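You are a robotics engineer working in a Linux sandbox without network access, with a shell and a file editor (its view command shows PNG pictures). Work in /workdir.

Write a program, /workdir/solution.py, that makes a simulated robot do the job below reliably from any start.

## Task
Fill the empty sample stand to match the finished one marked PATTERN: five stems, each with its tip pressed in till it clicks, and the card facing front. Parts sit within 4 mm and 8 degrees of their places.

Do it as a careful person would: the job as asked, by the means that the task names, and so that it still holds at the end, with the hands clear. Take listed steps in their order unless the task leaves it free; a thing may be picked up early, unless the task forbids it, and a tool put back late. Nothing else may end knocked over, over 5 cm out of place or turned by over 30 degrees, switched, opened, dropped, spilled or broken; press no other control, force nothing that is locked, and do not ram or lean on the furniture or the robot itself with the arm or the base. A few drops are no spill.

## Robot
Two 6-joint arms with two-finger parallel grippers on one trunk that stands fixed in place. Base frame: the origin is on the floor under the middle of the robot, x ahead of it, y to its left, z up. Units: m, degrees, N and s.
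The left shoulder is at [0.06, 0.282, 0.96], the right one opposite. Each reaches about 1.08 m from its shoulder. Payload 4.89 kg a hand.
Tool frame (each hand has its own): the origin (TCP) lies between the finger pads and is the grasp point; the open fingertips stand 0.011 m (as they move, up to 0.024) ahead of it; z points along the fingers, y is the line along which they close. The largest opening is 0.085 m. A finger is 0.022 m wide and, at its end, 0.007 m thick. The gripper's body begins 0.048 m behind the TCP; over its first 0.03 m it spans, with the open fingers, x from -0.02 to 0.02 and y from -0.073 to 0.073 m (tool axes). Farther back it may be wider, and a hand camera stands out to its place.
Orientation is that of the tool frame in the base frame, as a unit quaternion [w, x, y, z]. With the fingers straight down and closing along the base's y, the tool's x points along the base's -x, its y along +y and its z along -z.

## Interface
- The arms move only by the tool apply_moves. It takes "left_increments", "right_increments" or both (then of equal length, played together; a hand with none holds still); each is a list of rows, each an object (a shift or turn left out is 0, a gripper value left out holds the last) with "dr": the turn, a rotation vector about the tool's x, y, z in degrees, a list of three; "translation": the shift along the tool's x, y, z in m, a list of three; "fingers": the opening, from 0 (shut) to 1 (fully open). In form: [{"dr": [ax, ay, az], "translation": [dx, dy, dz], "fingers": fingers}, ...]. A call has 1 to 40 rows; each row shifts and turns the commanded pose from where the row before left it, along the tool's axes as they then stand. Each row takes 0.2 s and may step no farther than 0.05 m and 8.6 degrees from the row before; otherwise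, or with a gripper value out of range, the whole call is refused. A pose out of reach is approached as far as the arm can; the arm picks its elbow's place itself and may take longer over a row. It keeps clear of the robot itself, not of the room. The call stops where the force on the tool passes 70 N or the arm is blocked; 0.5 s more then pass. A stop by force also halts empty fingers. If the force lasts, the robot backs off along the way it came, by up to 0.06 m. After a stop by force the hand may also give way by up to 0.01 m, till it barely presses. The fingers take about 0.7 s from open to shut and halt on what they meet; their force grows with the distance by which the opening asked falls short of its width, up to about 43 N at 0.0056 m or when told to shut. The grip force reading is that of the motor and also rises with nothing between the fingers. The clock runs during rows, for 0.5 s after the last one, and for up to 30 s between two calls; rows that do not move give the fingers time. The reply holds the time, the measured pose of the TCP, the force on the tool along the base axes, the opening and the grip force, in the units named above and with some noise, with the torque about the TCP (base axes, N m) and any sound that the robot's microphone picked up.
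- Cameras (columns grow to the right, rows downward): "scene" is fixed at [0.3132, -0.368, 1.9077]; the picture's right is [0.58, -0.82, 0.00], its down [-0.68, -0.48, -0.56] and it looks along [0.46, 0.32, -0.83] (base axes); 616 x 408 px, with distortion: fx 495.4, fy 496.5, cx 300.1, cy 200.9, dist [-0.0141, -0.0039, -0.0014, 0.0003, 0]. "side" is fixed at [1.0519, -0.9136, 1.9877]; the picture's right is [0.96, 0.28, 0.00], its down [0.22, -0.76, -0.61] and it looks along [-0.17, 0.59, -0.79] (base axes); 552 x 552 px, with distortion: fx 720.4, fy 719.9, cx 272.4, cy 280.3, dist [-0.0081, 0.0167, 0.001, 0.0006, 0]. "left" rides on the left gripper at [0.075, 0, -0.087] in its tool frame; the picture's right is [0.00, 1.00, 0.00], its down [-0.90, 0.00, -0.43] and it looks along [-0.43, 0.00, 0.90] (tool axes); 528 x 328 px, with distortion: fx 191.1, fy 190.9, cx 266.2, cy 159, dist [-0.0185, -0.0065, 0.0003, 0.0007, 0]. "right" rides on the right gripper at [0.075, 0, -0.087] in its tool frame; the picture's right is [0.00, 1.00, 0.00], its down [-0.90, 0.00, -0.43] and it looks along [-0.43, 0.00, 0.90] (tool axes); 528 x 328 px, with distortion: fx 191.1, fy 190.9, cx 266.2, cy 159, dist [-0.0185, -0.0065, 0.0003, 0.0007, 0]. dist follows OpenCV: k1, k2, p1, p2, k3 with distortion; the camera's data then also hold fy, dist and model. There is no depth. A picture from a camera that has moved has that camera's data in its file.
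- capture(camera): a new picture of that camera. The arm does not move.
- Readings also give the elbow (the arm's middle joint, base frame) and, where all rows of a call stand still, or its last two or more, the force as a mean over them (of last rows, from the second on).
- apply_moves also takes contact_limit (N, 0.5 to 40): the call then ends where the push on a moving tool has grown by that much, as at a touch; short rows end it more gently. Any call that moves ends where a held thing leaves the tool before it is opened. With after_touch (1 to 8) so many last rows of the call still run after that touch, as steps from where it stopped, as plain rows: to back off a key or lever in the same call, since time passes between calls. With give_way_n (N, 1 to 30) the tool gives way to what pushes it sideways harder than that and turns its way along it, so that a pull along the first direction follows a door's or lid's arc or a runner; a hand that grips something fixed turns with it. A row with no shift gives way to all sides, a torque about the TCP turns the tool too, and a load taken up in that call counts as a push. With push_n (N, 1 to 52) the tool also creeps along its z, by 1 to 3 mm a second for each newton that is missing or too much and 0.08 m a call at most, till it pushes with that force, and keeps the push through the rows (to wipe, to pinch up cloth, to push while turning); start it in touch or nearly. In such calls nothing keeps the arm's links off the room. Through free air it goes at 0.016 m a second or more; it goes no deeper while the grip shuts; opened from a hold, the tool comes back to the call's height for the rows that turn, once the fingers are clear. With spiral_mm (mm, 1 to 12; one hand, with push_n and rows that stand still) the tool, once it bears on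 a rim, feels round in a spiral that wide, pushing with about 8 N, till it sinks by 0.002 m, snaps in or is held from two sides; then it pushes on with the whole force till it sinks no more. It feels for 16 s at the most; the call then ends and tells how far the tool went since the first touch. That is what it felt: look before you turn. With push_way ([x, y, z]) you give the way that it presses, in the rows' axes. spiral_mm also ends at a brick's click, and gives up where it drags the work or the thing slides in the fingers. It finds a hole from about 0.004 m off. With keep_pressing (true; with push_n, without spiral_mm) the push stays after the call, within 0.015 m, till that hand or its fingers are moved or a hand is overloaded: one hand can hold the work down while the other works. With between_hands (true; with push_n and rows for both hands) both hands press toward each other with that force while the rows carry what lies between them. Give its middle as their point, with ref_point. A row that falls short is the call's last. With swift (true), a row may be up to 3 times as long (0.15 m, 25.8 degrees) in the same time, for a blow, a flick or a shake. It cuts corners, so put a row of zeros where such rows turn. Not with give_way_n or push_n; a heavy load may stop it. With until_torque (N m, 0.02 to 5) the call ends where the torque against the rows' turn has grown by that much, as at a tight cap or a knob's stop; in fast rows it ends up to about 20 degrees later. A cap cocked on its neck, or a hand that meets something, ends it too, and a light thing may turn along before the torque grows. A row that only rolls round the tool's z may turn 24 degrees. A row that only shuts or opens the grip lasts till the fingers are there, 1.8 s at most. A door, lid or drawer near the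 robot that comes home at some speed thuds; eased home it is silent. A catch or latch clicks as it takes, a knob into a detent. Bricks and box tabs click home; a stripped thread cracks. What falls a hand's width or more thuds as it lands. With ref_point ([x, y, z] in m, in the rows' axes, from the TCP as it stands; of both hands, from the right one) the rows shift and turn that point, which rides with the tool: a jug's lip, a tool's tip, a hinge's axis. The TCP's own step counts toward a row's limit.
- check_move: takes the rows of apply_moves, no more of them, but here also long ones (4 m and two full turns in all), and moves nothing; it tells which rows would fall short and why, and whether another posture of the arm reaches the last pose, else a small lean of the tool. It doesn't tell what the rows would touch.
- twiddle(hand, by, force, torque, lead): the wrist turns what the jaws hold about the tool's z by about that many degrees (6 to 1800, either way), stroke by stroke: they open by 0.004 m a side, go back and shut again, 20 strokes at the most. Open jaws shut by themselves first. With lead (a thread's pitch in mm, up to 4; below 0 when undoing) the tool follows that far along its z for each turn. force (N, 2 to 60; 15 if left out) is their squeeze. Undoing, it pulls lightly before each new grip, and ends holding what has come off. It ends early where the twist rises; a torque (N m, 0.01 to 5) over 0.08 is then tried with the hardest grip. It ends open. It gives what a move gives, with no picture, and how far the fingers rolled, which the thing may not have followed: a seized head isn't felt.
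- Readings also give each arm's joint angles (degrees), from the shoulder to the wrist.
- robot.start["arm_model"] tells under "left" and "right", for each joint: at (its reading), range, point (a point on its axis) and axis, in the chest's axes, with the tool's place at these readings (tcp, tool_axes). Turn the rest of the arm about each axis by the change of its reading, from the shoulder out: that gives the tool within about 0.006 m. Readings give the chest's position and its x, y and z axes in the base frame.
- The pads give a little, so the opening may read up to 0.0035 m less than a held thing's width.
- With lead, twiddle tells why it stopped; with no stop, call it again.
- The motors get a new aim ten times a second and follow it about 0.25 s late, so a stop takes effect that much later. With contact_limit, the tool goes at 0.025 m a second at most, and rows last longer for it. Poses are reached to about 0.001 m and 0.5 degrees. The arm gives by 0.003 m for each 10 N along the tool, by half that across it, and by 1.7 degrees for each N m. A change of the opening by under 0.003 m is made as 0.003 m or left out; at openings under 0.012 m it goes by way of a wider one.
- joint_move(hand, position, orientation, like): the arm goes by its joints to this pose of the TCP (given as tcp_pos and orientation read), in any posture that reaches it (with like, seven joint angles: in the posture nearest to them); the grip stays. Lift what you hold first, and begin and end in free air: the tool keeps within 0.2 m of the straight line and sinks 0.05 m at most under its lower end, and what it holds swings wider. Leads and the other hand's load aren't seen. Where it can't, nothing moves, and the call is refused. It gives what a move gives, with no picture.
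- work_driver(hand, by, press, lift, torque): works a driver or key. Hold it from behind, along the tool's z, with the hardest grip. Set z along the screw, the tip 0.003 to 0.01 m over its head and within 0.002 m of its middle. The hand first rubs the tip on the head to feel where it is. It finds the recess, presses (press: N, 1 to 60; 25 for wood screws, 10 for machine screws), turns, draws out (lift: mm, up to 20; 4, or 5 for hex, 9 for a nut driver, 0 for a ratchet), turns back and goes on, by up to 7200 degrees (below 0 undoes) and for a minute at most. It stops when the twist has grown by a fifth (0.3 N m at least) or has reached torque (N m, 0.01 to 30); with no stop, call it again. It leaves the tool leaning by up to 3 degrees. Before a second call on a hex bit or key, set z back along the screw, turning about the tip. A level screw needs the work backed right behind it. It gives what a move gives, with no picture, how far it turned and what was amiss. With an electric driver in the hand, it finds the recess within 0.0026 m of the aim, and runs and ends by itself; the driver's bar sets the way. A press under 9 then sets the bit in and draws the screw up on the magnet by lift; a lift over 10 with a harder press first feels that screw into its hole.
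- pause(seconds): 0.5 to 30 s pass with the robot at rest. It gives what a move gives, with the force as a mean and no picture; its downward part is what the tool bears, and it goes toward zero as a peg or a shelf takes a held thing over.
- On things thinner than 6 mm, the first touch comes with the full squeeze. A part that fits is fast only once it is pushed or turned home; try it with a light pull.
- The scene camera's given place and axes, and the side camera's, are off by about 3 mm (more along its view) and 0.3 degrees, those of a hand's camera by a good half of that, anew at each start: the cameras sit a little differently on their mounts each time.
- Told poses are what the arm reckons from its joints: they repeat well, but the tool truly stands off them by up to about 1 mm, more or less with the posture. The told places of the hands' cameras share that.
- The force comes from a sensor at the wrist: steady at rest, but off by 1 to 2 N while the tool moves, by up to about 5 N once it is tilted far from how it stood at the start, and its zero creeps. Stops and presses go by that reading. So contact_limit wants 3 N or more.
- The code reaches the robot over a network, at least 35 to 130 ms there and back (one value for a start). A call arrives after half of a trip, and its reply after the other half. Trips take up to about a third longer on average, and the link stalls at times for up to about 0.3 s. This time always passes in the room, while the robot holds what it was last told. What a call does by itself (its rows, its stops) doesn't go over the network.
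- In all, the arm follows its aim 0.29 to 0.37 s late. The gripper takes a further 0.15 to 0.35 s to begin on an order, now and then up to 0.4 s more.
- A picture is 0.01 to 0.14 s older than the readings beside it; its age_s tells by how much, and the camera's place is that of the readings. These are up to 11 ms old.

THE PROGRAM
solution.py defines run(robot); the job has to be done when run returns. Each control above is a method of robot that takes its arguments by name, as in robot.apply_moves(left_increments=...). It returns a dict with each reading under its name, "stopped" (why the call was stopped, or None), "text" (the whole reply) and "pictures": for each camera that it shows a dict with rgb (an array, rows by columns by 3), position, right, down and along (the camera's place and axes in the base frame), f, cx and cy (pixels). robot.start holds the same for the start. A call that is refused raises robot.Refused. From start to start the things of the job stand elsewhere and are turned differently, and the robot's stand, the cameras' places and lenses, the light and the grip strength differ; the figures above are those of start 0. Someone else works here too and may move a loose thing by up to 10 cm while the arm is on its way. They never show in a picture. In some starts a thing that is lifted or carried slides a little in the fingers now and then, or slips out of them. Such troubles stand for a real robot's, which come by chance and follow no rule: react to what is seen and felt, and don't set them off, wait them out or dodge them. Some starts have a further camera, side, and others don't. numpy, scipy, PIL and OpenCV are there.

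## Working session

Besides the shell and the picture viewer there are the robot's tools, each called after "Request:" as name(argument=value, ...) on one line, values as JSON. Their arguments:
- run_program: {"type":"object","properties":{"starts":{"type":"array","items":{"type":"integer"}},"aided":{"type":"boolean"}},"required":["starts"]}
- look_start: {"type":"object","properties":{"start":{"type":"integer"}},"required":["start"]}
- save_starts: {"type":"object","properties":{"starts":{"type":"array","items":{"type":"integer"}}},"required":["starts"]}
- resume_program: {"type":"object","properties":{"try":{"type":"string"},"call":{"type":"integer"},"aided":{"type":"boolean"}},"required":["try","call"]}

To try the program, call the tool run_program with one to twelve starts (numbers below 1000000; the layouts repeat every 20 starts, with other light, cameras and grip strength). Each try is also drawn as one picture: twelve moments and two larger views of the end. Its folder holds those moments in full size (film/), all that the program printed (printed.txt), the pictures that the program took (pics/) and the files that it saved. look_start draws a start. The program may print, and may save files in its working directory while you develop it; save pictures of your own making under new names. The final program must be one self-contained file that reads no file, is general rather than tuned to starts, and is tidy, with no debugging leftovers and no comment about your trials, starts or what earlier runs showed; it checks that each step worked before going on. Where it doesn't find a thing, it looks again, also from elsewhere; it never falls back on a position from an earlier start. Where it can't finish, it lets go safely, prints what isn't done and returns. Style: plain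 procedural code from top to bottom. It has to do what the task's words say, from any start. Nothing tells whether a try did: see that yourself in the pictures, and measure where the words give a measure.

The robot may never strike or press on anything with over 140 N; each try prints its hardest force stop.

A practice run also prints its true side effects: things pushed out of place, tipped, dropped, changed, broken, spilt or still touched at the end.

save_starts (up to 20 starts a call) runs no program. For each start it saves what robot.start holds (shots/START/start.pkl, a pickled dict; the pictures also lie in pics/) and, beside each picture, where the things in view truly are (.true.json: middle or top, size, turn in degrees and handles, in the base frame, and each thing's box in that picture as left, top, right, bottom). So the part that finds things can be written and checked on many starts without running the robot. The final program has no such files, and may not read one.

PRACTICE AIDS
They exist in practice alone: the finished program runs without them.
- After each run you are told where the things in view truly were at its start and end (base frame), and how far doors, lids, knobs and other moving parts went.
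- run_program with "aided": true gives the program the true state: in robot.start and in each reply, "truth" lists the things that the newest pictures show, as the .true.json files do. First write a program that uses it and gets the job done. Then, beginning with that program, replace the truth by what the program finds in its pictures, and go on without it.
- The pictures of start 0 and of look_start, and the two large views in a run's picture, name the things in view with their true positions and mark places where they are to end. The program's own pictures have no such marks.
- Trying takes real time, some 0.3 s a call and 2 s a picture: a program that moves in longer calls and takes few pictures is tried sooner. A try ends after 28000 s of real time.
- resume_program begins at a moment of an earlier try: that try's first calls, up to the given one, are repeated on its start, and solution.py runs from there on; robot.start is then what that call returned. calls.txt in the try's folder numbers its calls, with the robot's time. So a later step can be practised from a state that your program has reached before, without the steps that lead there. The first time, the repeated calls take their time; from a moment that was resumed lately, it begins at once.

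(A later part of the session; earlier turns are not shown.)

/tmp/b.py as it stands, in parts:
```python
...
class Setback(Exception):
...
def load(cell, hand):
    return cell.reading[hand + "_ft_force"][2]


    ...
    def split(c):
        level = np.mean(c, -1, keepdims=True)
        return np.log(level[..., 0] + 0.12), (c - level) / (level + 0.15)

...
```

```bash
cd /workdir && sed -n '1440,1900p' final_v2.py
```

```text
    if holds(cell, hand):
        pose, fingers = shifted(pose, 0.07 * UP), None
    travel(cell, hand, within_reach(hand, pose), fingers)
    return take(cell, hand)


def overview(cell, x):
    """Pictures of the whole bench from high up; they serve to calibrate the hands' cameras, too."""
    pics = []
    for hand, ys in (("left", (0.08, 0.3)), ("right", (-0.16, -0.4))):
        pics += [look_from(cell, hand, (np.array([x, y, 0.98]), tool(0, 15))) for y in ys]
        calibrate(cell, hand, pics[-2:])
    return pics


def find_spot(cell, pics, name, spots, near=(0.74, 0), reach=0.55):
    """Find a stand or board by its colours, off the other spots.  If it doesn't show, look again from elsewhere."""
    others = {key: spot for key, spot in spots.items() if key != name}
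    cards = [bodies_of(cell, "pattern", others["pattern"])[-1]] if "pattern" in others else []
    spot, score = best_spot(screened(pics, cards), LOOKS[name], others.values(), near, reach)
    if score < 0.15:
        pics = pics + overview(cell, 0.68)
        spot, score = best_spot(screened(pics, cards), LOOKS[name], others.values(), (0.74, 0), 0.55)
    if score < 0.15:
        raise Setback(f"the {name} is nowhere to be seen")
    return spot


def first_look(cell):
    """Find the stands and boards roughly, and choose where to survey them from."""
    cell.spots, cell.stations = {}, []
    pics, spots = overview(cell, (0.58, 0.5, 0.66)[cell.setbacks % 3]), {}
    for name in LOOKS:
        spots[name] = find_spot(cell, pics, name, spots)
    back = max(spots["tip board"][0] + 0.04, spots["pattern"][0] + 0.005) + 0.07
    cell.spots, cell.area = spots, (back - 0.28, back, spots["tip board"][1] - 0.25, spots["pattern"][1] + 0.2)
    for hand, ys in (("left", (spots["pattern"][1] + 0.02, spots["stand"][1] + 0.06)),
                     ("right", spots["tip board"][1] + np.array([0.09, -0.11]))):
        rows = [(back - 0.22, 0.91, 25), (back - 0.1, 0.92, 10 if back > 0.9 else 0)]
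        for y, way in zip(ys, (1, -1)):
            cell.stations += [(hand, (np.array([x, y, z]), tool(0, tilt))) for x, z, tilt in rows[::way]]


def update_spots(cell, pics):
    """Measure the stands and boards.  A board is looked for afresh only while it bears what marks it out."""
    stocked = not cell.sockets or any(name in STEMS and found.nest in range(5) for name, found in cell.parts.items())
    for name, spot in list(cell.spots.items()):
        if {"tip board": cell.card_in == name, "stem board": stocked}.get(name, True):
            spot = find_spot(cell, pics, name, cell.spots, spot, 0.13)
        nearest = sorted(pics, key=lambda pic: np.linalg.norm(pic.eye[:2] - spot[:2] + [0.08, 0]))[:3]
        cell.spots[name], support = fit_spot(cell, nearest, name, spot)
        if support < 0.3 and not cell.sockets:
            raise Setback(f"the {name} is not where it seemed to be")


def read_pattern(cell, pics):
    """Note which stem and tip stand in which socket; of each kind, four must show clearly."""
    sockets = holes(cell, "pattern", SOCKETS)
    for again in (False, True):
        pics = pics + (look_round(cell, sockets[2] + TIP_SEAT) if again else [])
        kinds = assign(pics, STEMS, sockets), assign(pics, TIPS, sockets + TIP_SEAT)
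        if all(sum(score > SEEN for _, score in kind.values()) >= 4 for kind in kinds):
            cell.sockets = {name: index for kind in kinds for name, (index, _) in kind.items()}
            return
    raise Setback("the pattern can't be made out")


def look_at(cell, target, options, hands=None):
    """A picture of a point from close by, or None if no free hand can get a view of it."""
    options = list(options)
    for hand in hands or hands_for(target):
        pose = None if holds(cell, hand) else viewpoint(cell, hand, target, options)
        if pose:
            return look_from(cell, hand, pose, WATCH_OPENING)
    return None


def look_round(cell, point):
    """Pictures of a point from above and from both sides."""
    above = [(0, 10), (0, -12), (90, 15), (-90, 15), (0, 0), (0, 30), (45, 30), (-45, 30)]
    aside = [[(side * azimuth, slope) for slope in (38, 28) for azimuth in (60, 90, 30, 120, 150, 0)]
             for side in (1, -1)]
    pics = []
    for lines in (above, *aside):
        lines = [line for line in lines if all(tool(*line)[:, 2] @ unit(point - pic.eye) < 0.92 for pic in pics)]
        pic = look_at(cell, point, close_views(lines), [pics[0].hand, OTHER[pics[0].hand]] if pics else None)
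        pics += [pic] if pic else []
    return pics


def done(cell, name):
    if name == "card":
        return cell.card_in == "stand" and cell.card_level
    return at_goal(cell, name) and (name in STEMS or name in cell.pressed)


def lost(cell):
    """The parts whose places are not known.  A tip that is pressed in goes with its stem."""
    return [name for name in RODS if name not in cell.parts and not (cell.held and cell.held.name == name)
            and not (name in cell.pressed and not done(cell, stem_for(cell, name)))]


def remember(cell, name, found):
    cell.parts[name] = found
    for tip in riders(cell, name):
        nest = found.nest if at_goal(cell, name) else None
        cell.parts[tip] = place(found.foot + TIP_SEAT[2] * found.axis, found.axis, nest=nest)


def forget(cell, name):
    for tip in riders(cell, name):
        cell.parts.pop(tip, None)
    return cell.parts.pop(name, None)


def doubt(cell, point):
    """How much it counts against a point that the fingers have shut on nothing there."""
    return 0.2 * sum(np.linalg.norm(point - miss) < 0.015 for miss in cell.misses)


def inspect(cell, point):
    """Look closely at a point and note the lost parts that are surely there.  Returns the doubtful fits."""
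    pics, fits = look_round(cell, point + 0.008 * UP), []
    while pics and lost(cell):
        views = [close_up(pic, point + 0.01 * UP) for pic in screened(pics, known_parts(cell))]
        fits = [(name, identify(cell, views, name, point)) for name in lost(cell)]
        for name, found in fits:
            found.score -= doubt(cell, middle_of(name, found)) + 0.2 * (len(pics) == 1)
        name, found = max(fits, key=lambda entry: entry[1].score)
        if found.score < SURE:
            return fits
        remember(cell, name, found)
    return []


def search(cell, pics, records):
    """Look closely at the likeliest places for the lost parts, then at the rear and the front of the bench."""
    front, back, right, left = cell.area
    checked, doubtful = [], []
    for rows in ((), (back - 0.025, front + 0.07)):
        if rows and lost(cell):
            points = grid(rows, np.arange(right + 0.08, left - 0.1, 0.16), [BENCH + 0.02])
            pics = [look_at(cell, point, close_views([(0, 5), (0, -10), (0, 20)], [0.2]))
                    for point in points[np.argsort(points[:, 1])]]
            pics = [pic for pic in pics if pic]
            records = [scenery(cell, pic) for pic in pics]
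        if not (pics and lost(cell)):
            break
        chances = len(lost(cell)) + 3
        ranked = [(score - doubt(cell, point), point) for score, point in suspects(cell, pics, records, lost(cell))]
        for score, point in sorted(ranked, key=lambda entry: -entry[0]):
            fresh = all(np.hypot(*(point - other)[:2]) > 0.02 for other in checked)
            if fresh and chances and lost(cell) and score > 0.3:
                chances -= 1
                checked.append(point)
                doubtful += inspect(cell, point)
    for name, found in sorted(doubtful, key=lambda entry: -entry[1].score):
        if name in lost(cell) and found.score > FAIR:
            remember(cell, name, found)


def survey(cell):
    """Look over the bench: where the stands, boards and parts are, and what is in place."""
    if not cell.sockets:
        first_look(cell)
    pics = [look_from(cell, *station) for station in cell.stations]
    update_spots(cell, pics)
    if not cell.sockets:
        measure_area(cell, pics)
        read_pattern(cell, pics)
        for names in (STEMS, TIPS):
            feet = nests(cell, next(iter(names)))[:5]
            for name, (nest, _) in assign(pics, names, feet).items():
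                cell.parts[name] = place(feet[nest], nest=nest)
    shows = {name: card_shows(pics, card_pose(name, cell.spots[name])) for name in ("tip board", "stand")}
    cell.card_in = max(shows, key=shows.get) if max(shows.values()) > 0.05 and not cell.held else None
    standing = {name: in_nest(cell, pics, name, found.nest)
                for name, found in cell.parts.items() if found.nest is not None}
    cell.parts = {name: found for name, found in {**cell.parts, **standing}.items() if found.score > SEEN}
    if not cell.held:
        cell.records = cell.records or screened([scenery(cell, pic) for pic in pics], known_parts(cell), 4)
        cell.news = list(map(novelty, screened(pics, known_parts(cell)), cell.records))
        search(cell, pics, cell.records)
        if not lost(cell):
            cell.records = screened(pics, known_parts(cell), 4)


# ---------------------------------------------------------------- picking up

def sight_part(cell, pic, name):
    """Measure a part's place in a picture taken from close over it.  Returns how far it was off."""
    old, middle = cell.parts[name], middle_of(name, cell.parts[name])
    line = middle + np.outer(np.arange(0.012, 0.12, 0.002), unit(pic.eye - middle))
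    if old.nest is None and distance(line, standing_things(cell, [name, *riders(cell, name)])).min() < 0.002:
        return 0.0
    forget(cell, name)
    view = close_up(pic, middle)
    if old.nest is None:
        found = settle([view], name, old)
        seen = found.score > FAIR - 0.1
    else:
        steps = grid(span(0.004, 0.001), span(0.006, 0.00025), [0])
        shifts = steps @ turn(UP, bearing(old.foot - pic.eye)).T
        scores = match([pic], name, old.foot + shifts, UP)
        edges = agreement([view], rod_bodies(name, old.foot, UP), shifts)
        best = np.argmax(scores / 3 + edges - abs(steps) @ [80, 10, 0])
        found = place(old.foot + shifts[best], UP, scores[best] + edges[best], old.nest)
        seen = found.score > 0.42
    if not seen:
        cell.misses.append(middle_of(name, old))
        raise Setback(f"the {name} is no longer where it was")
    remember(cell, name, found)
    return np.linalg.norm(found.foot - old.foot) + 0.02 * np.linalg.norm(found.axis - old.axis)


def sight_card(cell, pic):
    old = cell.spots[cell.card_in]
    spot, support = fit_spot(cell, [pic], cell.card_in, old, 0.005)
    if support < 0.35:
        raise Setback("the card is no longer where it was")
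    cell.spots[cell.card_in] = spot
    return np.linalg.norm(spot[:2] - old[:2])


def hover(cell, plan):
    """Bring the open hand over the place where it is to grip."""
    prisms, shape = obstacles(cell), hand_points(HOVER_OPENING)
    poses = [within_reach(plan.hand, shifted(plan.pose, high * UP)) for high in (0.04, 0.06, 0.08, 0.1, 0.12)]
    park(cell, OTHER[plan.hand])
    pose = next((pose for pose in poses if clearance(plan.hand, pose, shape, prisms) > 0.008), poses[-1])
    if not travel(cell, plan.hand, pose, max(HOVER_OPENING, plan.width)):
        raise Setback(f"the {plan.hand} hand fell short of its goal")


def approach(cell, name, planner):
    """Hover over a thing and look at it till its place is certain.  Returns the plan for gripping it."""
    plan, certain = planner(cell, name), False
    cell.tries[name] += plan is not None
    for _ in range(4):
        if plan is None:
            return None
        hover(cell, plan)
        if certain:
            return plan
        pic = take(cell, plan.hand)
        certain = (sight_card(cell, pic) if name == "card" else sight_part(cell, pic, name)) < 0.004
        old, plan = plan, planner(cell, name)
        if (plan and plan.hand == old.hand and np.linalg.norm(plan.pose[0] - old.pose[0]) < 0.012
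                and np.trace(plan.pose[1].T @ old.pose[1]) > 2.93):
            return plan
    raise Setback(f"the {name} could not be made out clearly")


def feel_down(cell, hand, drop):
    """Lower the hand gently.  Returns True if it touched something on the way."""
    return move(cell, hand, shifted(cell.aim[hand], -drop * UP), step=0.002, touch=3.5)


def rise(cell, hand, by):
    move(cell, hand, shifted(cell.aim[hand], by * UP), step=0.005, rest=3)


def grasp(cell, name, plan):
    """Go down round a thing and shut the fingers.  Returns the force reading of the free hand."""
    hand = plan.hand
    high = shifted(plan.pose, (cell.aim[hand][0][2] - plan.pose[0][2]) * UP)
    move(cell, hand, within_reach(hand, high), fingers=plan.width, rest=3)
    free = load(cell, hand)
    down = [within_reach(hand, pose) for pose in poses_between(hand, high, shifted(plan.pose, 0.008 * UP), 0.01)]
    touched = move(cell, hand, *down, step=0.005, touch=6) or feel_down(cell, hand, 0.008 + 0.004 * plan.endwise)
    short = measured(cell, hand)[0][2] - plan.pose[0][2]
    found = forget(cell, name)
    cell.pressed.discard(name)
    if touched or plan.endwise:
        rise(cell, hand, 0.0012 if touched else 0.0035)
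    width = set_fingers(cell, hand, 0) if short < 0.003 else 0
    if not EMPTY < width < plan.width - 0.005:
        cell.misses += [middle_of(name, found)] if found else []
        set_fingers(cell, hand, plan.width)
        raise Setback(f"the fingers did not get hold of the {name}")
    cell.held = SimpleNamespace(name=name, hand=hand, grip=plan.grip, planned=plan.grip)
    return free


def pick(cell, name, plan):
    free = grasp(cell, name, plan)
    if name == "card":
        cell.card_in = None
    for step, risen in ((0.009, 0.009), (0.007, 0.016), (0.009, 0.025)):
        rise(cell, plan.hand, step)
        if name in TIPS and load(cell, plan.hand) < free - 2.1:
            rise(cell, plan.hand, 0.0005 - risen)
            release(cell)
            raise Setback(f"the {name} sticks in its board")


# ---------------------------------------------------------------- putting down

OFFSETS = grid(span(0.0072, 0.0004), span(0.0048, 0.0004), [0])


def release(cell):
    hand, cell.held = cell.held.hand, None
    set_fingers(cell, hand, max(opening(cell, hand) + 0.012, 0.022))


def set_down(cell, upright=False):
    """Put the held thing on the bench, and see how it comes to rest."""
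    name, hand, (pose, point) = cell.held.name, cell.held.hand, plan_lay(cell, upright)
    park(cell, OTHER[hand])
    travel(cell, hand, shifted(pose, 0.05 * UP), prisms=obstacles(cell))
    feel_down(cell, hand, 0.058)
    rise(cell, hand, 0.0007 if upright else 0.001)
    release(cell)
    rise(cell, hand, 0.02)
    cell.patches.append(point)
    found = dict(inspect(cell, point)).get(name)
    if found and found.score > FAIR:
        remember(cell, name, found)


def nudged(pose, numbers):
    return pose[0] + numbers[:3], turn(numbers[3:6]) @ pose[1]


def sight_goal(cell, pics, turned):
    """Measure the held thing's goal in the two hands' pictures.

    Returns it, and the shift that brings the watching camera into register with the holder's."""
    name = cell.held.name
    if name in TIPS:
        stem, steps = stem_for(cell, name), span(0.005, 0.001)
        seat, axes = goal_of(cell, name, turned)
        shifts = grid(steps, steps, [0])
        colours = np.mean([match([pic], stem, seat - TIP_SEAT + shifts, UP) for pic in pics], 0)
        best = np.argmax(colours + edge_scores(pics, rod_bodies(stem, seat - TIP_SEAT, UP), shifts))
        goal, score, spread = (seat + shifts[best], axes), colours[best], (0.5, 0.5, 0.01)
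        bodies = rod_bodies(stem, goal[0] - TIP_SEAT, UP)
    else:
        base = cell.card_to if name == "card" else "stand"
        cell.spots[base], score = fit_spot(cell, pics, base, cell.spots[base], 0.004)
        goal, spread = goal_of(cell, name, turned), (0.2, 0.2, 0.5)
        bodies = bodies_of(cell, base, cell.spots[base])
        if name in STEMS:
            bodies = [holes(cell, "stand", lathe((18.8, 9.9), at=SOCKETS[cell.sockets[stem], :2] * 1000))
                      for stem in STEMS if not done(cell, stem) and abs(cell.sockets[stem] - cell.sockets[name]) < 2]
        elif base == "stand":
            bodies += [body for part in RODS if done(cell, part)
                       for body in rod_bodies(part, goal_of(cell, part)[0], UP)]
    bodies = [local(goal, body) for body in bodies]

    def model(numbers, pic):
        return [carry(nudged(goal, numbers), body) + numbers[6:] * (pic is pics[1]) for body in bodies]

    reaches, contrast = ((4, 3, 2, 1.5), 0.3) if name == "card" else ((3, 2, 1.5, 1.5), 0.04)
    numbers, _ = fit(pics, model, np.zeros(9), (0.002, 0.002, 0.001, *spread, 0.001, 0.001, 0.001), reaches, contrast)
    if score < 0.15:
        raise Setback(f"the place for the {name} is no longer where it was")
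    return (goal[0] + numbers[:3], turn(UP, numbers[5]) @ goal[1]), numbers[6:]


def sight_held(cell, own, others):
    """Measure the held thing's pose in the hand.  Returns how far that moves its foot.

    own are the holding hand's pictures, others the changes that the watching hand sees."""
    name, planned, pads_centre = cell.held.name, cell.held.planned, np.array([0, 0, 0.019])
    steps = span(0.016, 0.0016) if name == "card" else span(0.009, 0.001)
    shifts, trials = grid(steps, [0], steps), []
    for angle in span(40, 4) if name == "card" else span(24, 8):
        swung = turn([0, 1, 0], angle)
        trial = pads_centre + swung @ (planned[0] - pads_centre), swung @ planned[1]
        scores = -0.012 * min(abs(angle), 24) - 0.25 * ((shifts / steps[-1]) ** 2).sum(1)
        for views, weight in ((own, 1), (others, 0.5)):
            for view in views:
                pose, moves = compose(view.holder, trial), shifts @ view.holder[1].T
                scores += weight * edge_scores([view], [carry(pose, body) for body in SHAPES[name]], moves) / len(views)
                if views is others and name == "card":
                    scores += 2 * card_borders(view, pose, moves) / len(views)
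                elif views is others:
                    covered = cover_scores(view, name, pose, moves) / (40 if name in TIPS else 200)
                    scores += 0.6 * np.tanh(covered) / len(views)
        trials.append((scores.max(), shifted(trial, shifts[scores.argmax()])))
    score, trial = max(trials, key=lambda entry: entry[0])
    if score < (0.7 if name in STEMS else 0.35):
        raise Setback(f"the {name} no longer shows between the fingers as it was taken")

    def grip_for(numbers):
        return compose(trial, (numbers[:3], turn(numbers[3:])))

    def model(numbers, view):
        return [carry(compose(view.holder, grip_for(numbers)), body) for body in SHAPES[name]]

    spread = (0.001, 0.001, 0.001, 2, 0.02, 0.1) if name == "card" else (0.001, 0.001, 0.001, 4, 2, 0.01)
    numbers, _ = fit(own + others, model, np.zeros(6), spread, (2.5, 2, 1.5, 1.5))
    old, cell.held.grip = cell.held.grip, grip_for(numbers)
    return np.linalg.norm(cell.held.grip[0] - old[0])


def over_goal(cell, goal, gap):
    """The hand's pose that holds the thing so far above the mouth of its goal."""
    return compose(shifted(goal, (depth_of(cell.held.name) + gap) * UP), inverse(cell.held.grip))


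def hold_over(cell, goal, gap):
    name, hand, pose = cell.held.name, cell.held.hand, over_goal(cell, goal, gap)
    if clearance(hand, pose, hand_points(0.01), obstacles(cell, partners(cell, name)), 0) < 0:
        raise Setback(f"the {name} has turned too far in the fingers")
    move(cell, hand, within_reach(hand, shifted(pose, 0.004 * UP)), pose, step=0.015, rest=2)


def line_up(cell, turned):
    """Measure the goal while the hand is raised, then the held thing as it comes down.  Returns the goal."""
    name, hand = cell.held.name, cell.held.hand
    first, empty = take(cell, hand), take(cell, OTHER[hand])
    goal, register = sight_goal(cell, [first, empty], turned)
    first.holder = empty.holder = first.pose
    own, others = [first], []
    if name == "card":
        sight_held(cell, own, [empty])
    stem = rod_bodies(stem_for(cell, name), goal[0] - TIP_SEAT, UP) if name in TIPS else []
    for gap in (0.016, 0.008, 0.012, 0.008):
        hold_over(cell, goal, gap)
        near, far = take(cell, hand), take(cell, OTHER[hand])
        near.holder = far.holder = near.pose
        far.eye = far.eye - register
        side = np.sign(local(near.pose, far.eye)[1])
        finger = [body for body in finger_bodies(near.pose, opening(cell, hand))
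                  if side * local(near.pose, body)[:, 1].mean() > -0.002]
        own += screened([near], stem)
        others += screened([far if name == "card" else changes(far, empty)], stem + finger)
        if sight_held(cell, own, others) < 0.0006 and len(others) > 1:
            break
    return goal


def above_goal(cell, goal):
    """How far the held thing still is above its goal."""
    return compose(measured(cell, cell.held.hand), cell.held.grip)[0][2] - goal[0][2]


def feel_round(cell, hand):
    """Let the held thing feel round for its hole under a light push."""
    cell.reading = cell.robot.apply_moves(**{hand + "_increments": [{}, {}]}, push_n=5, spiral_mm=4,
                                          push_way=(-UP @ cell.aim[hand][1]).tolist())
    cell.aim[hand] = measured(cell, hand)
    move(cell, hand)


def lower_in(cell, goal):
    """Lower the held stem or card.  Tells whether it went "in", stood on the "rim" or met "air"."""
    hand = cell.held.hand
    touched = feel_down(cell, hand, above_goal(cell, goal) + 0.006)
    if touched and cell.held.name in STEMS and above_goal(cell, goal) > 0.0055:
        feel_round(cell, hand)
    return "air" if not touched else "in" if above_goal(cell, goal) < 0.0055 else "rim"


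def press_down(cell, free):
    """Press the held tip a small step down.  Returns how hard it pushes."""
    hand = cell.held.hand
    move(cell, hand, shifted(cell.aim[hand], -0.0012 * UP), rest=2)
```

```bash
cd /workdir && cat > seq.py <<'E'
import cv2,glob,json,sys,numpy as np,os
run,a,b=sys.argv[1],int(sys.argv[2]),int(sys.argv[3]); cols=int(sys.argv[4]) if len(sys.argv)>4 else 3
fs=[f for f in sorted(glob.glob(f'runs/{run}/pics/*.png'),key=lambda f:int(os.path.basename(f).split('_')[0])) if a<=int(os.path.basename(f).split('_')[0])<=b]
ims=[]
for f in fs:
    j=json.load(open(f[:-3]+'json')); im=cv2.imread(f)[::-1,::-1].copy(); print(os.path.basename(f),j['position'],j['along'])
    cv2.putText(im,os.path.basename(f),(4,20),0,0.6,(0,255,255),2); ims.append(im)
ims+=[ims[0]*0]*(-len(ims)%cols)
cv2.imwrite('v/a.png',np.vstack([np.hstack(ims[i:i+cols]) for i in range(0,len(ims),cols)]))
E
python3 seq.py 057_start1033 240 275; ls runs/057_start1033/pics/*png | wc -l; grep -c capture runs/057_start1033/calls.txt
```

```text
240_right.png [0.6119, -0.5728, 0.9238] [0.3656, 0.4259, -0.8277]
253_left.png [0.5544, 0.184, 0.9564] [0.7727, -0.0001, -0.6347]
255_left.png [0.7044, 0.1841, 1.0072] [0.4297, 0.0016, -0.903]
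257_left.png [0.7037, -0.0243, 1.007] [0.43, 0.0016, -0.9028]
259_left.png [0.5542, -0.0236, 0.9572] [0.7705, 0.0003, -0.6375]
262_right.png [0.5537, -0.2894, 0.9584] [0.7716, -0.0008, -0.6361]
264_right.png [0.7033, -0.2894, 1.0083] [0.4313, -0.0015, -0.9022]
266_right.png [0.704, -0.4896, 1.0079] [0.4316, -0.0015, -0.9021]
269_right.png [0.5535, -0.4896, 0.9581] [0.7718, 0.0017, -0.636]
271_right.png [0.7474, -0.0771, 0.923] [-0.0028, 0.7131, -0.701]
273_right.png [0.6947, -0.1234, 0.8922] [-0.0029, 0.8709, -0.4914]
275_right.png [0.693, 0.0573, 0.8932] [-0.0002, -0.8689, -0.4949]
330
326
```

View /workdir/v/a.png

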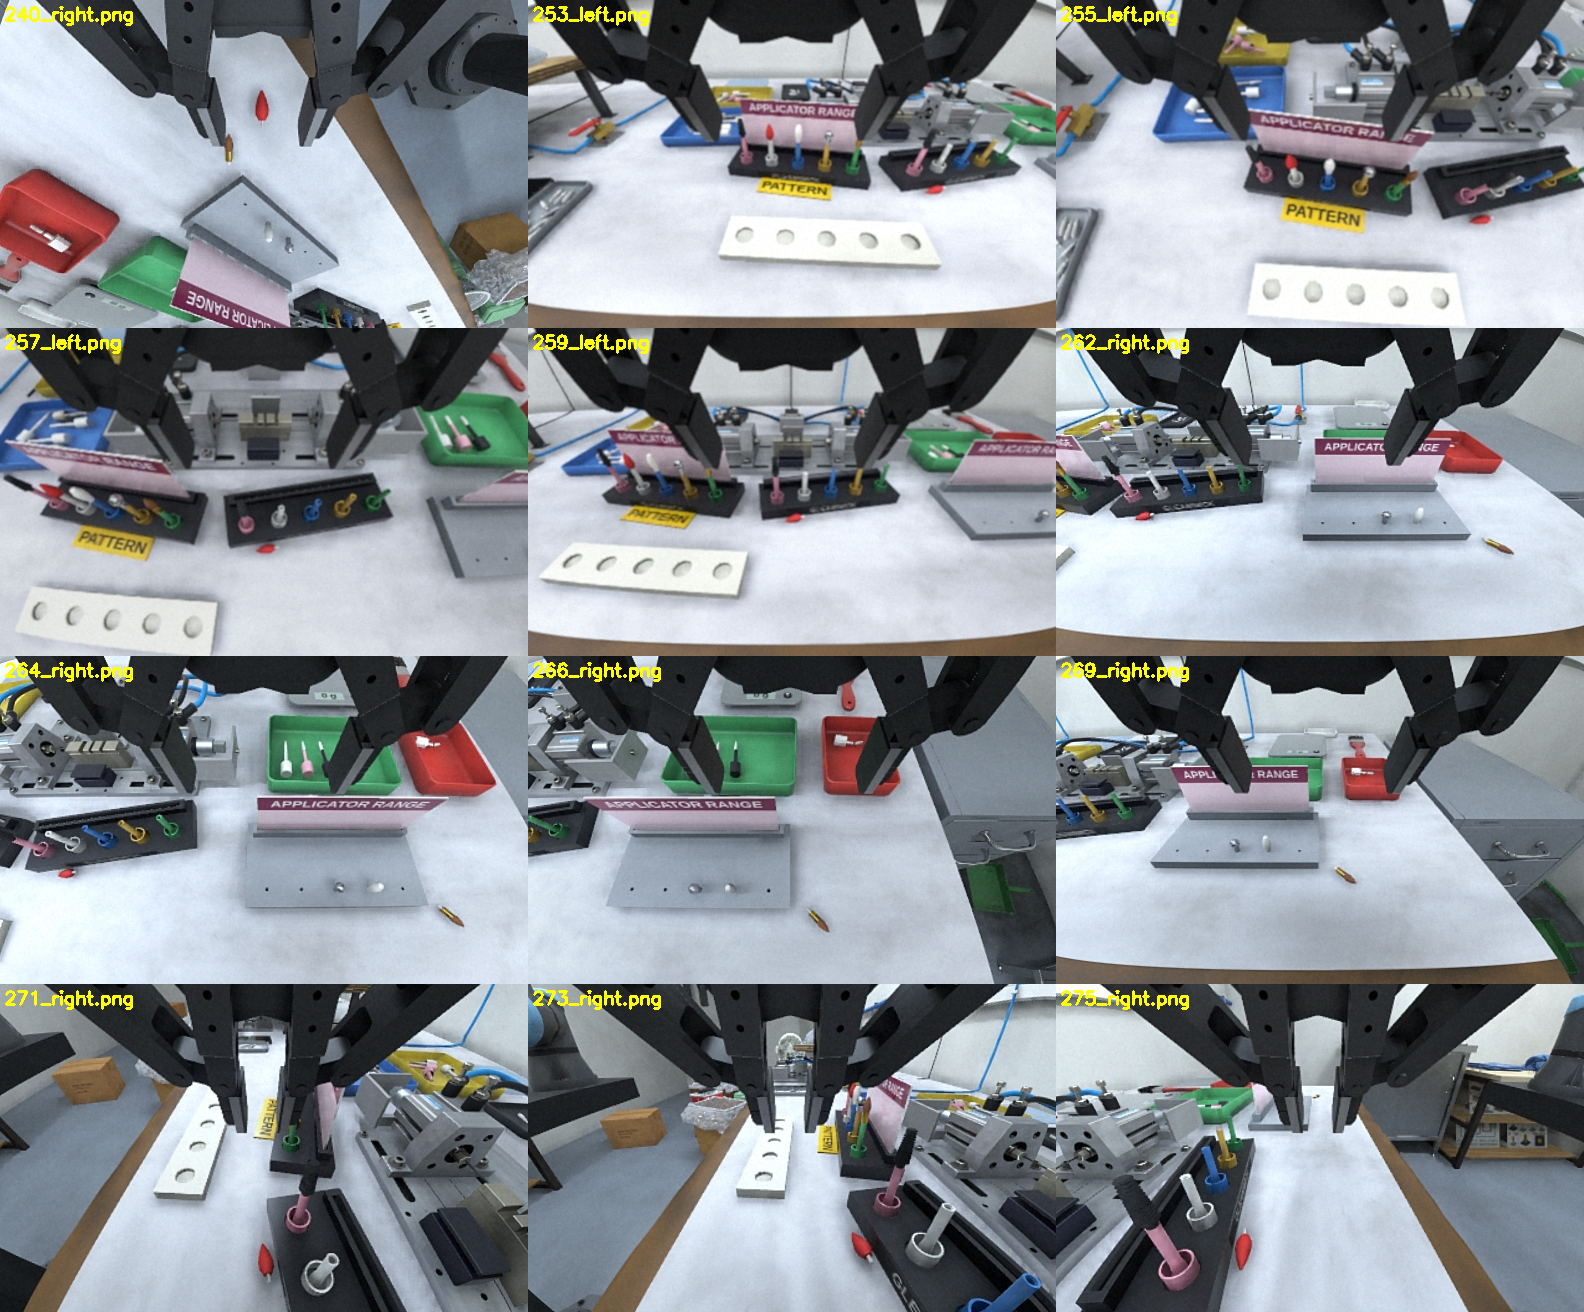

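```bash
cd /workdir && python3 seq.py 057_start1033 276 303; awk '$1>=264 && $1<=295' runs/057_start1033/calls.txt | tr '\n' ';'; echo; cat runs/057_start1033/calls.txt | sed -n '240,246p'; sed -n '1130,1440p' final_v2.py
```

```text
279_right.png [0.8162, -0.0222, 0.9028] [-0.4249, -0.0642, -0.903]
287_left.png [0.553, 0.1842, 0.9565] [0.7738, -0.0045, -0.6334]
289_left.png [0.7037, 0.184, 1.0076] [0.4326, -0.0001, -0.9017]
292_left.png [0.7024, -0.0239, 1.0064] [0.4327, -0.0001, -0.9015]
294_left.png [0.5547, -0.0222, 0.9567] [0.7732, -0.0022, -0.6342]
297_right.png [0.5537, -0.2889, 0.9584] [0.7696, -0.0021, -0.6385]
299_right.png [0.7047, -0.29, 1.0091] [0.4273, 0.0037, -0.9041]
301_right.png [0.7046, -0.4907, 1.0087] [0.4276, 0.0032, -0.9039]
303_right.png [0.5541, -0.4907, 0.9581] [0.7706, 0.0062, -0.6373]
264 563.4 s apply_moves;265 568.7 s apply_moves;266 568.8 s capture;267 572.4 s apply_moves;268 572.5 s capture;269 577.1 s apply_moves;270 577.2 s capture;271 582.5 s apply_moves;272 587.6 s apply_moves;273 587.7 s capture;274 592.0 s apply_moves;275 592.1 s capture;276 594.6 s apply_moves;277 594.7 s capture;278 597.2 s apply_moves;279 597.3 s capture;280 599.8 s apply_moves;281 599.9 s capture;282 602.4 s apply_moves;283 602.5 s capture;284 605.0 s apply_moves;285 605.1 s capture;286 608.8 s apply_moves;287 608.9 s capture;288 614.6 s apply_moves;289 619.3 s apply_moves;290 619.4 s capture;291 623.4 s apply_moves;292 623.4 s capture;293 627.2 s apply_moves;294 627.3 s capture;295 634.2 s apply_moves;
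240 510.2 s capture
241 512.9 s apply_moves
242 515.4 s apply_moves
243 517.5 s apply_moves
244 519.0 s apply_moves
245 520.5 s apply_moves
246 527.4 s apply_moves

def bounding(spot, body):
    """The prism round a body, square to a spot."""
    points = local(on_bench(spot), body) * 1000
    low, high = points.min(0), points.max(0)
    return prism(spot, (low[0], high[0]), (low[1], high[1]), high[2])


def standing_things(cell, skip=()):
    """Prisms round the stands, the boards, the cards and the parts."""
    prisms = [prism(cell.spots["pattern"], (-23, -5), (-93, 93), 98)]
    for name, spot in cell.spots.items():
        count = 3 if name == "pattern" or "card" not in skip else 2
        prisms += [bounding(spot, body) for body in bodies_of(cell, name, spot)[:count]]
    for name, found in cell.parts.items():
        if name not in skip:
            prisms += [bounding((*found.foot[:2], bearing(found.axis)), body)
                       for body in rod_bodies(name, found.foot, found.axis)]
    return prisms


def obstacles(cell, skip=(), level=BENCH):
    """Whatever stands higher than a level, with fences for the fixtures round the work area.

    The rear fence makes room for a skipped part that lies beyond it."""
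    front, back, right, left = cell.area
    back = max([back] + [middle_of(name, cell.parts[name])[0] + 0.025 for name in skip if name in cell.parts])
    fences = [prism((back, 0, 0), (start, 500), (-900, 900), top) for start, top in ((0, 34), (12, 64), (33, 110))]
    fences += [prism((front, left, 0), (0, 500), (60, 500), 50), prism((front, right, 0), (0, 500), (-500, -60), 50)]
    return [box for box in fences + standing_things(cell, skip) if box[-1] > level + 0.002]


def hands_for(point):
    return sorted(SIDE, key=lambda hand: -SIDE[hand] * (point[1] - 0.03))


def arm_points(hand, pose, width):
    """Points on the gripper and round the wrist."""
    ball = 0.06 * grid(*[(-1, 0, 1)] * 3) / np.sqrt(2)
    return np.vstack([carry(pose, hand_points(width)), *(centre + ball for centre in posture(hand, pose)[1])])


def viewpoint(cell, hand, target, options, skip=(), other_arm=None):
    """The hand's pose for the first of the options that gives a free view of a target.

    An option is the line of sight and the way of the fingers, each (azimuth, tilt), and the distance.
    While parts are lost, the hand keeps above anything that they may be."""
    prisms, screens = obstacles(cell, skip), standing_things(cell, skip)
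    prisms.append(prism((0, 0, 0), (0, 2000), (-2000, 2000), 0 if other_arm else 62))
    if not other_arm:
        prisms.append(prism(cell.spots["stand"], (-23, -5), (-93, 93), 92))
    for line, fingers, reach in options:
        sight, axes, away = tool(*line)[:, 2], tool(*fingers), np.arange(0.008, reach, 0.004)
        pose = target - reach * sight - axes @ cell.mounts[hand][0], axes
        if not posture(hand, pose):
            continue
        if (distance(target - np.outer(away, sight), screens) < np.minimum(away / 5, 0.006)).any():
            continue
        if clearance(hand, pose, hand_points(WATCH_OPENING), prisms) < 0.015:
            continue
        if other_arm and other_arm.query(arm_points(hand, pose, WATCH_OPENING), 1, 0, 2, 0.03)[0].min() < 0.02:
            continue
        return pose
    return None


def close_views(lines, reaches=(0.17, 0.2, 0.24)):
    """Options for viewpoint along these lines of sight, such that the fingers don't hide the target."""
    ways = [(azimuth, tilt) for azimuth in (0, 45, -45, 90, -90) for tilt in (0, 20, -20, 35, -35, 50)]
    for reach, line, fingers in itertools.product(reaches, lines, ways):
        x, y, z = tool(*line)[:, 2] @ tool(*fingers)
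        if -0.45 * z < x < 0.1 * z and abs(y) < 0.7 * z:
            yield line, fingers, reach


def lies(found):
    return found.axis[2] < 0.8


def floor_for(cell, name, height):
    """How far down the fingers may go at a height along a part: to the ground, or a little under one that leans."""
    found = cell.parts[name]
    centre = found.foot + height * found.axis
    return max(level_under(cell, centre), centre[2] - 0.009 if lies(found) else BENCH)


def gripping(pose, grip, width, endwise=False):
    """A way to take a thing: the hand's pose, the thing's pose in the shut hand, and the opening before."""
    return SimpleNamespace(pose=pose, grip=grip, width=width, endwise=endwise, hand=None, handy=True)


def standing_grips(cell, name, hand):
    """Slanting grips, as deep as the room over the ground allows."""
    found, part = cell.parts[name], RODS[name]
    centre, lean = found.foot + part.grip * found.axis, turn(swing(UP, found.axis))
    room = centre[2] - floor_for(cell, name, part.grip) - 0.0015
    for tilt in (40, 45, 34, 50, 25) if name in TIPS else (38, 45, 30, 52, 20, 10):
        sin, cos = np.sin(np.radians(tilt)), np.cos(np.radians(tilt))
        deep = np.clip((room - 0.011 * sin) / cos, 0.004, 0.007)
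        between_pads = [max(0.011 - (room - deep * cos) / sin, -0.002), 0, 0.024 - deep]
        for azimuth in -SIDE[hand] * np.array([0, 15, -15, 30, -30, 45, -45, 60, -60, 80, -80]):
            axes = lean @ tool(azimuth, tilt)
            pose = centre - axes @ between_pads, axes
            yield gripping(pose, compose(inverse(pose), (found.foot, lean @ turn(UP, azimuth))), 0.024)


def lying_grip(cell, name, height, tilt, skew, flip=1, slide=0.0, least=0.0):
    """A grip at a height along a part, with the corners of the pads right under it.

    A part that is taken a little askew turns square as the fingers shut; one taken by its ends does not."""
    found, part = cell.parts[name], RODS[name]
    azimuth, endwise = bearing(found.axis) + 90 - 90 * flip, abs(skew) > 50
    axes = tool(azimuth + skew, flip * tilt)
    x, y, _ = (np.outer(part.heights - height, found.axis * [1, 1, 0]) @ tool(azimuth + skew, 0)).T
    thick = 2 * (abs(y) + part.radii * abs(np.cos(np.radians(skew))))[abs(x) < 0.016].max()
    corner = [np.sign(flip * tilt) * (0.011 - slide) if tilt else slide, 0, finger_end(thick if endwise else 0)]
    floor = np.r_[(found.foot + height * found.axis)[:2], floor_for(cell, name, height) + 0.001]
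    shut = axes if endwise else tool(azimuth, flip * tilt)
    attitude = turn(UP, azimuth) @ turn([0, 1, 0], flip * lean_of(found))
    grip = compose(inverse((floor - shut @ corner, shut)), (found.foot, attitude))
    return gripping((floor - axes @ corner, axes), grip, round(max(thick + 0.008, least), 3), endwise)


def card_grips(cell, hand):
    card = card_pose(cell.card_in, cell.spots[cell.card_in])
    for tilt, along in ((0, 0), (15, 0), (25, 0.02), (35, 0.02), (35, 0.05), (45, 0.05), (50, 0.075), (60, 0.08)):
        for flip in (1, -1):
            axes = tool(cell.spots[cell.card_in][2] - flip * SIDE[hand] * 90, flip * tilt)
            pose = carry(card, [0, SIDE[hand] * along, 0.078]) - axes @ [0, 0, 0.012], axes
            yield gripping(pose, compose(inverse(pose), card), 0.02)


def goal_of(cell, name, turned=0):
    """The pose in which a thing is to end; stems and tips may be turned about their axes."""
    if name == "card":
        return card_pose(cell.card_to, cell.spots[cell.card_to])
    socket = holes(cell, "stand", SOCKETS[cell.sockets[name]])
    return socket + TIP_SEAT * (name in TIPS), turn(UP, cell.spots["stand"][2] + turned)


def at_goal(cell, name):
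    return name in cell.parts and cell.parts[name].nest == 5 + cell.sockets[name]


def stem_for(cell, tip):
    return next(name for name in STEMS if cell.sockets[name] == cell.sockets[tip])


def riders(cell, name):
    """The tip that is pressed into this stem, if there is one."""
    return [tip for tip in cell.pressed if stem_for(cell, tip) == name]


def partners(cell, name):
    return [name, stem_for(cell, name)] if name in TIPS else [name, *riders(cell, name)]


def imagined(cell, gone=(), **parts):
    """The cell as it would be with some parts gone and others in new places."""
    kept = {name: found for name, found in cell.parts.items() if name not in gone}
    return altered(cell, parts={**kept, **parts})


def depth_of(name):
    """How far a thing goes in."""
    return 0.006 if name in TIPS else 0.012


def plan_put(cell, name, hand, grip):
    """How the thing is turned to suit the hand, and the pose from which the other hand watches."""
    yaw, side = cell.spots["stand"][2], SIDE[hand]
    skip = partners(cell, name)
    prisms = obstacles(cell, skip)
    for turned in (0,) if name == "card" else (45, 35, 55, 25, 15, 0, -15):
        goal = goal_of(cell, name, -side * turned)
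        pose = compose(goal, inverse(grip))
        column = [shifted(pose, rise * UP) for rise in np.linspace(0, depth_of(name) + RAISED, 3)]
        if not all(posture(hand, stage) for stage in column):
            continue
        if clearance(hand, pose, hand_points(0.022), prisms) < (0.002 if name == "card" else 0.004):
            continue
        thing = carry(grip, np.vstack(SHAPES[name]))
        other_arm = cKDTree(np.vstack([np.r_[arm_points(hand, stage, 0.022), carry(stage, thing)] for stage in column]))
        if name == "card":
            options = [((yaw + side * off, 50), (yaw + side * (off - 20), 45), reach)
                       for reach in (0.2, 0.23, 0.26, 0.3) for off in (10, 25, 40)]
        else:
            slopes = (70, 62) if name in TIPS else (55, 62)
            offs = [apart - turned for apart in (100, 85, 70) if apart - turned <= 70]
            options = [((yaw + side * off, slope), (yaw + side * (off - aside), slope - slant), reach)
                       for reach in (0.13, 0.15, 0.18, 0.22) for slope in slopes for off in offs
                       for aside, slant in ((25, 5), (38, 5), (30, 15))]
        target = goal[0] + (0.04 if name == "card" else depth_of(name)) * UP
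        view = viewpoint(cell, OTHER[hand], target, options, skip, other_arm)
        if view:
            return -side * turned, view
    return None


def plan_pick(cell, name):
    """A hand and a grip with which the thing can go straight to its place."""
    found = cell.parts.get(name)
    if found and middle_of(name, found)[0] > cell.area[1]:
        return None
    prisms = obstacles(cell, [name, *riders(cell, name)], floor_for(cell, name, RODS[name].grip) if found else BENCH)
    for hand in hands_for(found.foot if found else cell.spots[cell.card_in]):
        if name == "card":
            grips = card_grips(cell, hand)
        elif lies(found):
            grips = (lying_grip(cell, name, RODS[name].grip, angle - lean_of(found), skew, least=0.022)
                     for skew in (0, 6, -6, 12, -12) for angle in (44, 40, 48, 36, 52))
        else:
            grips = standing_grips(cell, name, hand)
        hopeless = []
        for plan in grips:
            if any(np.allclose(plan.grip[1], axes) for axes in hopeless):
                continue
            if clearance(hand, plan.pose, hand_points(plan.width), prisms) < 0.004:
                continue
            if plan_put(cell, name, hand, plan.grip):
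                plan.hand = hand
                return plan
            hopeless.append(plan.grip[1])
    return None


def plan_rescue(cell, name):
    """The handiest grip with which an awkwardly placed part can be moved elsewhere.

    Tight grips are not risked near the card while it waits in its board; after each miss the choice varies."""
    part = RODS[name]
    near_card = np.hypot(*(cell.parts[name].foot - holes(cell, "tip board", BOARD_SLOT))[:2]) < 0.15
    least = 0.002 if near_card and cell.card_in == "tip board" else -0.002
    around = functools.cache(lambda height: obstacles(cell, [name, *riders(cell, name)], floor_for(cell, name, height)))
    heights = [(part.grip, 0), (part.grip - 0.007, 0.3), (part.grip + 0.006, 0.4)] + [(0.01, 0.2)] * (name in STEMS)
    options = [(cost + abs(tilt) / 50 + abs(skew) / 40, height, tilt, skew, 0) for height, cost in heights
               for tilt in span(45, 15) for skew in span(45, 15)]
    options += [(cost + 0.5 + abs(skew) / 40, height, 0, skew, slide) for height, cost in heights
                for skew in span(15, 15) for slide in (-0.008, 0.008)]
    options += [(1.5 + abs(skew) / 100 + 40 * abs(slide), part.length / 2, 0, 90 + skew, slide)
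                for skew in span(30, 10) for slide in span(0.0075, 0.0025)]
    options += [(2 + abs(tilt) / 60 + abs(skew) / 100, part.length / 2, tilt, 90 + skew, 0.003)
                for skew in span(15, 15) for tilt in (-30, -15, 15, 30)]
    best, merit, random = None, -np.inf, np.random.default_rng(len(cell.misses))
    for hand, flip, (cost, height, tilt, skew, slide) in itertools.product(SIDE, (1, -1), options):
        cost += 0.2 * hands_for(cell.parts[name].foot).index(hand) + random.uniform(0, 0.2 * len(cell.misses))
        if 2 - cost > merit:
            plan = lying_grip(cell, name, height, tilt, skew, flip, slide)
            room = clearance(hand, plan.pose, hand_points(plan.width), around(height))
            if room > least and 400 * min(room, 0.005) - cost > merit:
                best, merit = plan, 400 * min(room, 0.005) - cost
                best.hand, best.handy = hand, room > 0.002 and not plan.endwise
    return best


def in_the_way(cell, name):
    """The fewest stems that have to leave the stand before a part among them can be taken."""
    middle = middle_of(name, cell.parts[name])
    near = sorted((stem for stem in STEMS if at_goal(cell, stem)),
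                  key=lambda stem: np.linalg.norm(cell.parts[stem].foot - middle))
    plans = [plan_rescue(imagined(cell, [part for stem in near[:count] for part in partners(cell, stem)]), name)
             for count in range(4)]
    costs = [count + 2.5 * (not plan.handy) if plan else np.inf for count, plan in enumerate(plans)]
    return near[:np.argmin(costs)]


def plan_lay(cell, upright):
    """The hand's pose that puts the held part on a free patch of the bench, and that patch.

    Unless it is to stand upright it is laid as flat as may be, and if possible so that it can go
    straight to its place from there."""
    name, hand, grip = cell.held.name, cell.held.hand, cell.held.grip
    prisms, (front, back, right, left), stand = obstacles(cell), cell.area, cell.spots["stand"]
    prisms += [prism(patch * [1, 1, 0], (-10, 10), (-10, 10), 90) for patch in cell.patches[-3:]]
    points = grid(np.arange(front + 0.09, back - 0.08, 0.02), np.arange(right + 0.1, left - 0.1, 0.02), [BENCH])
    room = np.minimum(distance(points, prisms), 0.06) - 0.03 * abs(points[:, 1] - stand[1] + 0.12)
    room -= upright * 0.3 * np.maximum(0.2 - abs(points[:, 1] - stand[1]), 0)
    thing = carry(grip, np.vstack(SHAPES[name]))
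    shape = np.vstack([hand_points(0.012), thing])
    choice = None
    for share in (1, 0.7, 0.4, 0)[:1 if upright else 4]:
        for point, azimuth in itertools.product(points[np.argsort(-room)[:24]], (45, -45, 80, -80, 135, -135, 0)):
            axis = tool(azimuth, 0) @ grip[1][:, 2]
            wanted = UP if upright else direction(bearing(axis), RODS[name].lie)
            axes = turn(swing(axis, wanted), share) @ tool(azimuth, 0)
            middle = axes @ (thing.min(0) + thing.max(0)) / 2
            pose = point - np.r_[middle[:2], (shape @ axes[2]).min()], axes
            gap = min(clearance(hand, pose, hand_points(0.05), prisms), distance(carry(pose, thing), prisms).min())
            if gap > 0.008:
                laid = place(point) if upright else place(*lying(name, point, bearing(axis)))
                if share < 1 or name == "card" or plan_pick(imagined(cell, **{name: laid}), name):
                    return pose, point
                choice = choice or (pose, point)
        if choice:
            return choice
    raise Setback(f"there is no room to put the {name} down")


# ---------------------------------------------------------------- looking round

SEEN = 0.24
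SURE, FAIR = 1.05, 0.75


def holds(cell, hand):
    return cell.held is not None and cell.held.hand == hand


def look_from(cell, hand, pose, fingers=FULL_OPENING):
    park(cell, OTHER[hand])
    if holds(cell, hand):
```

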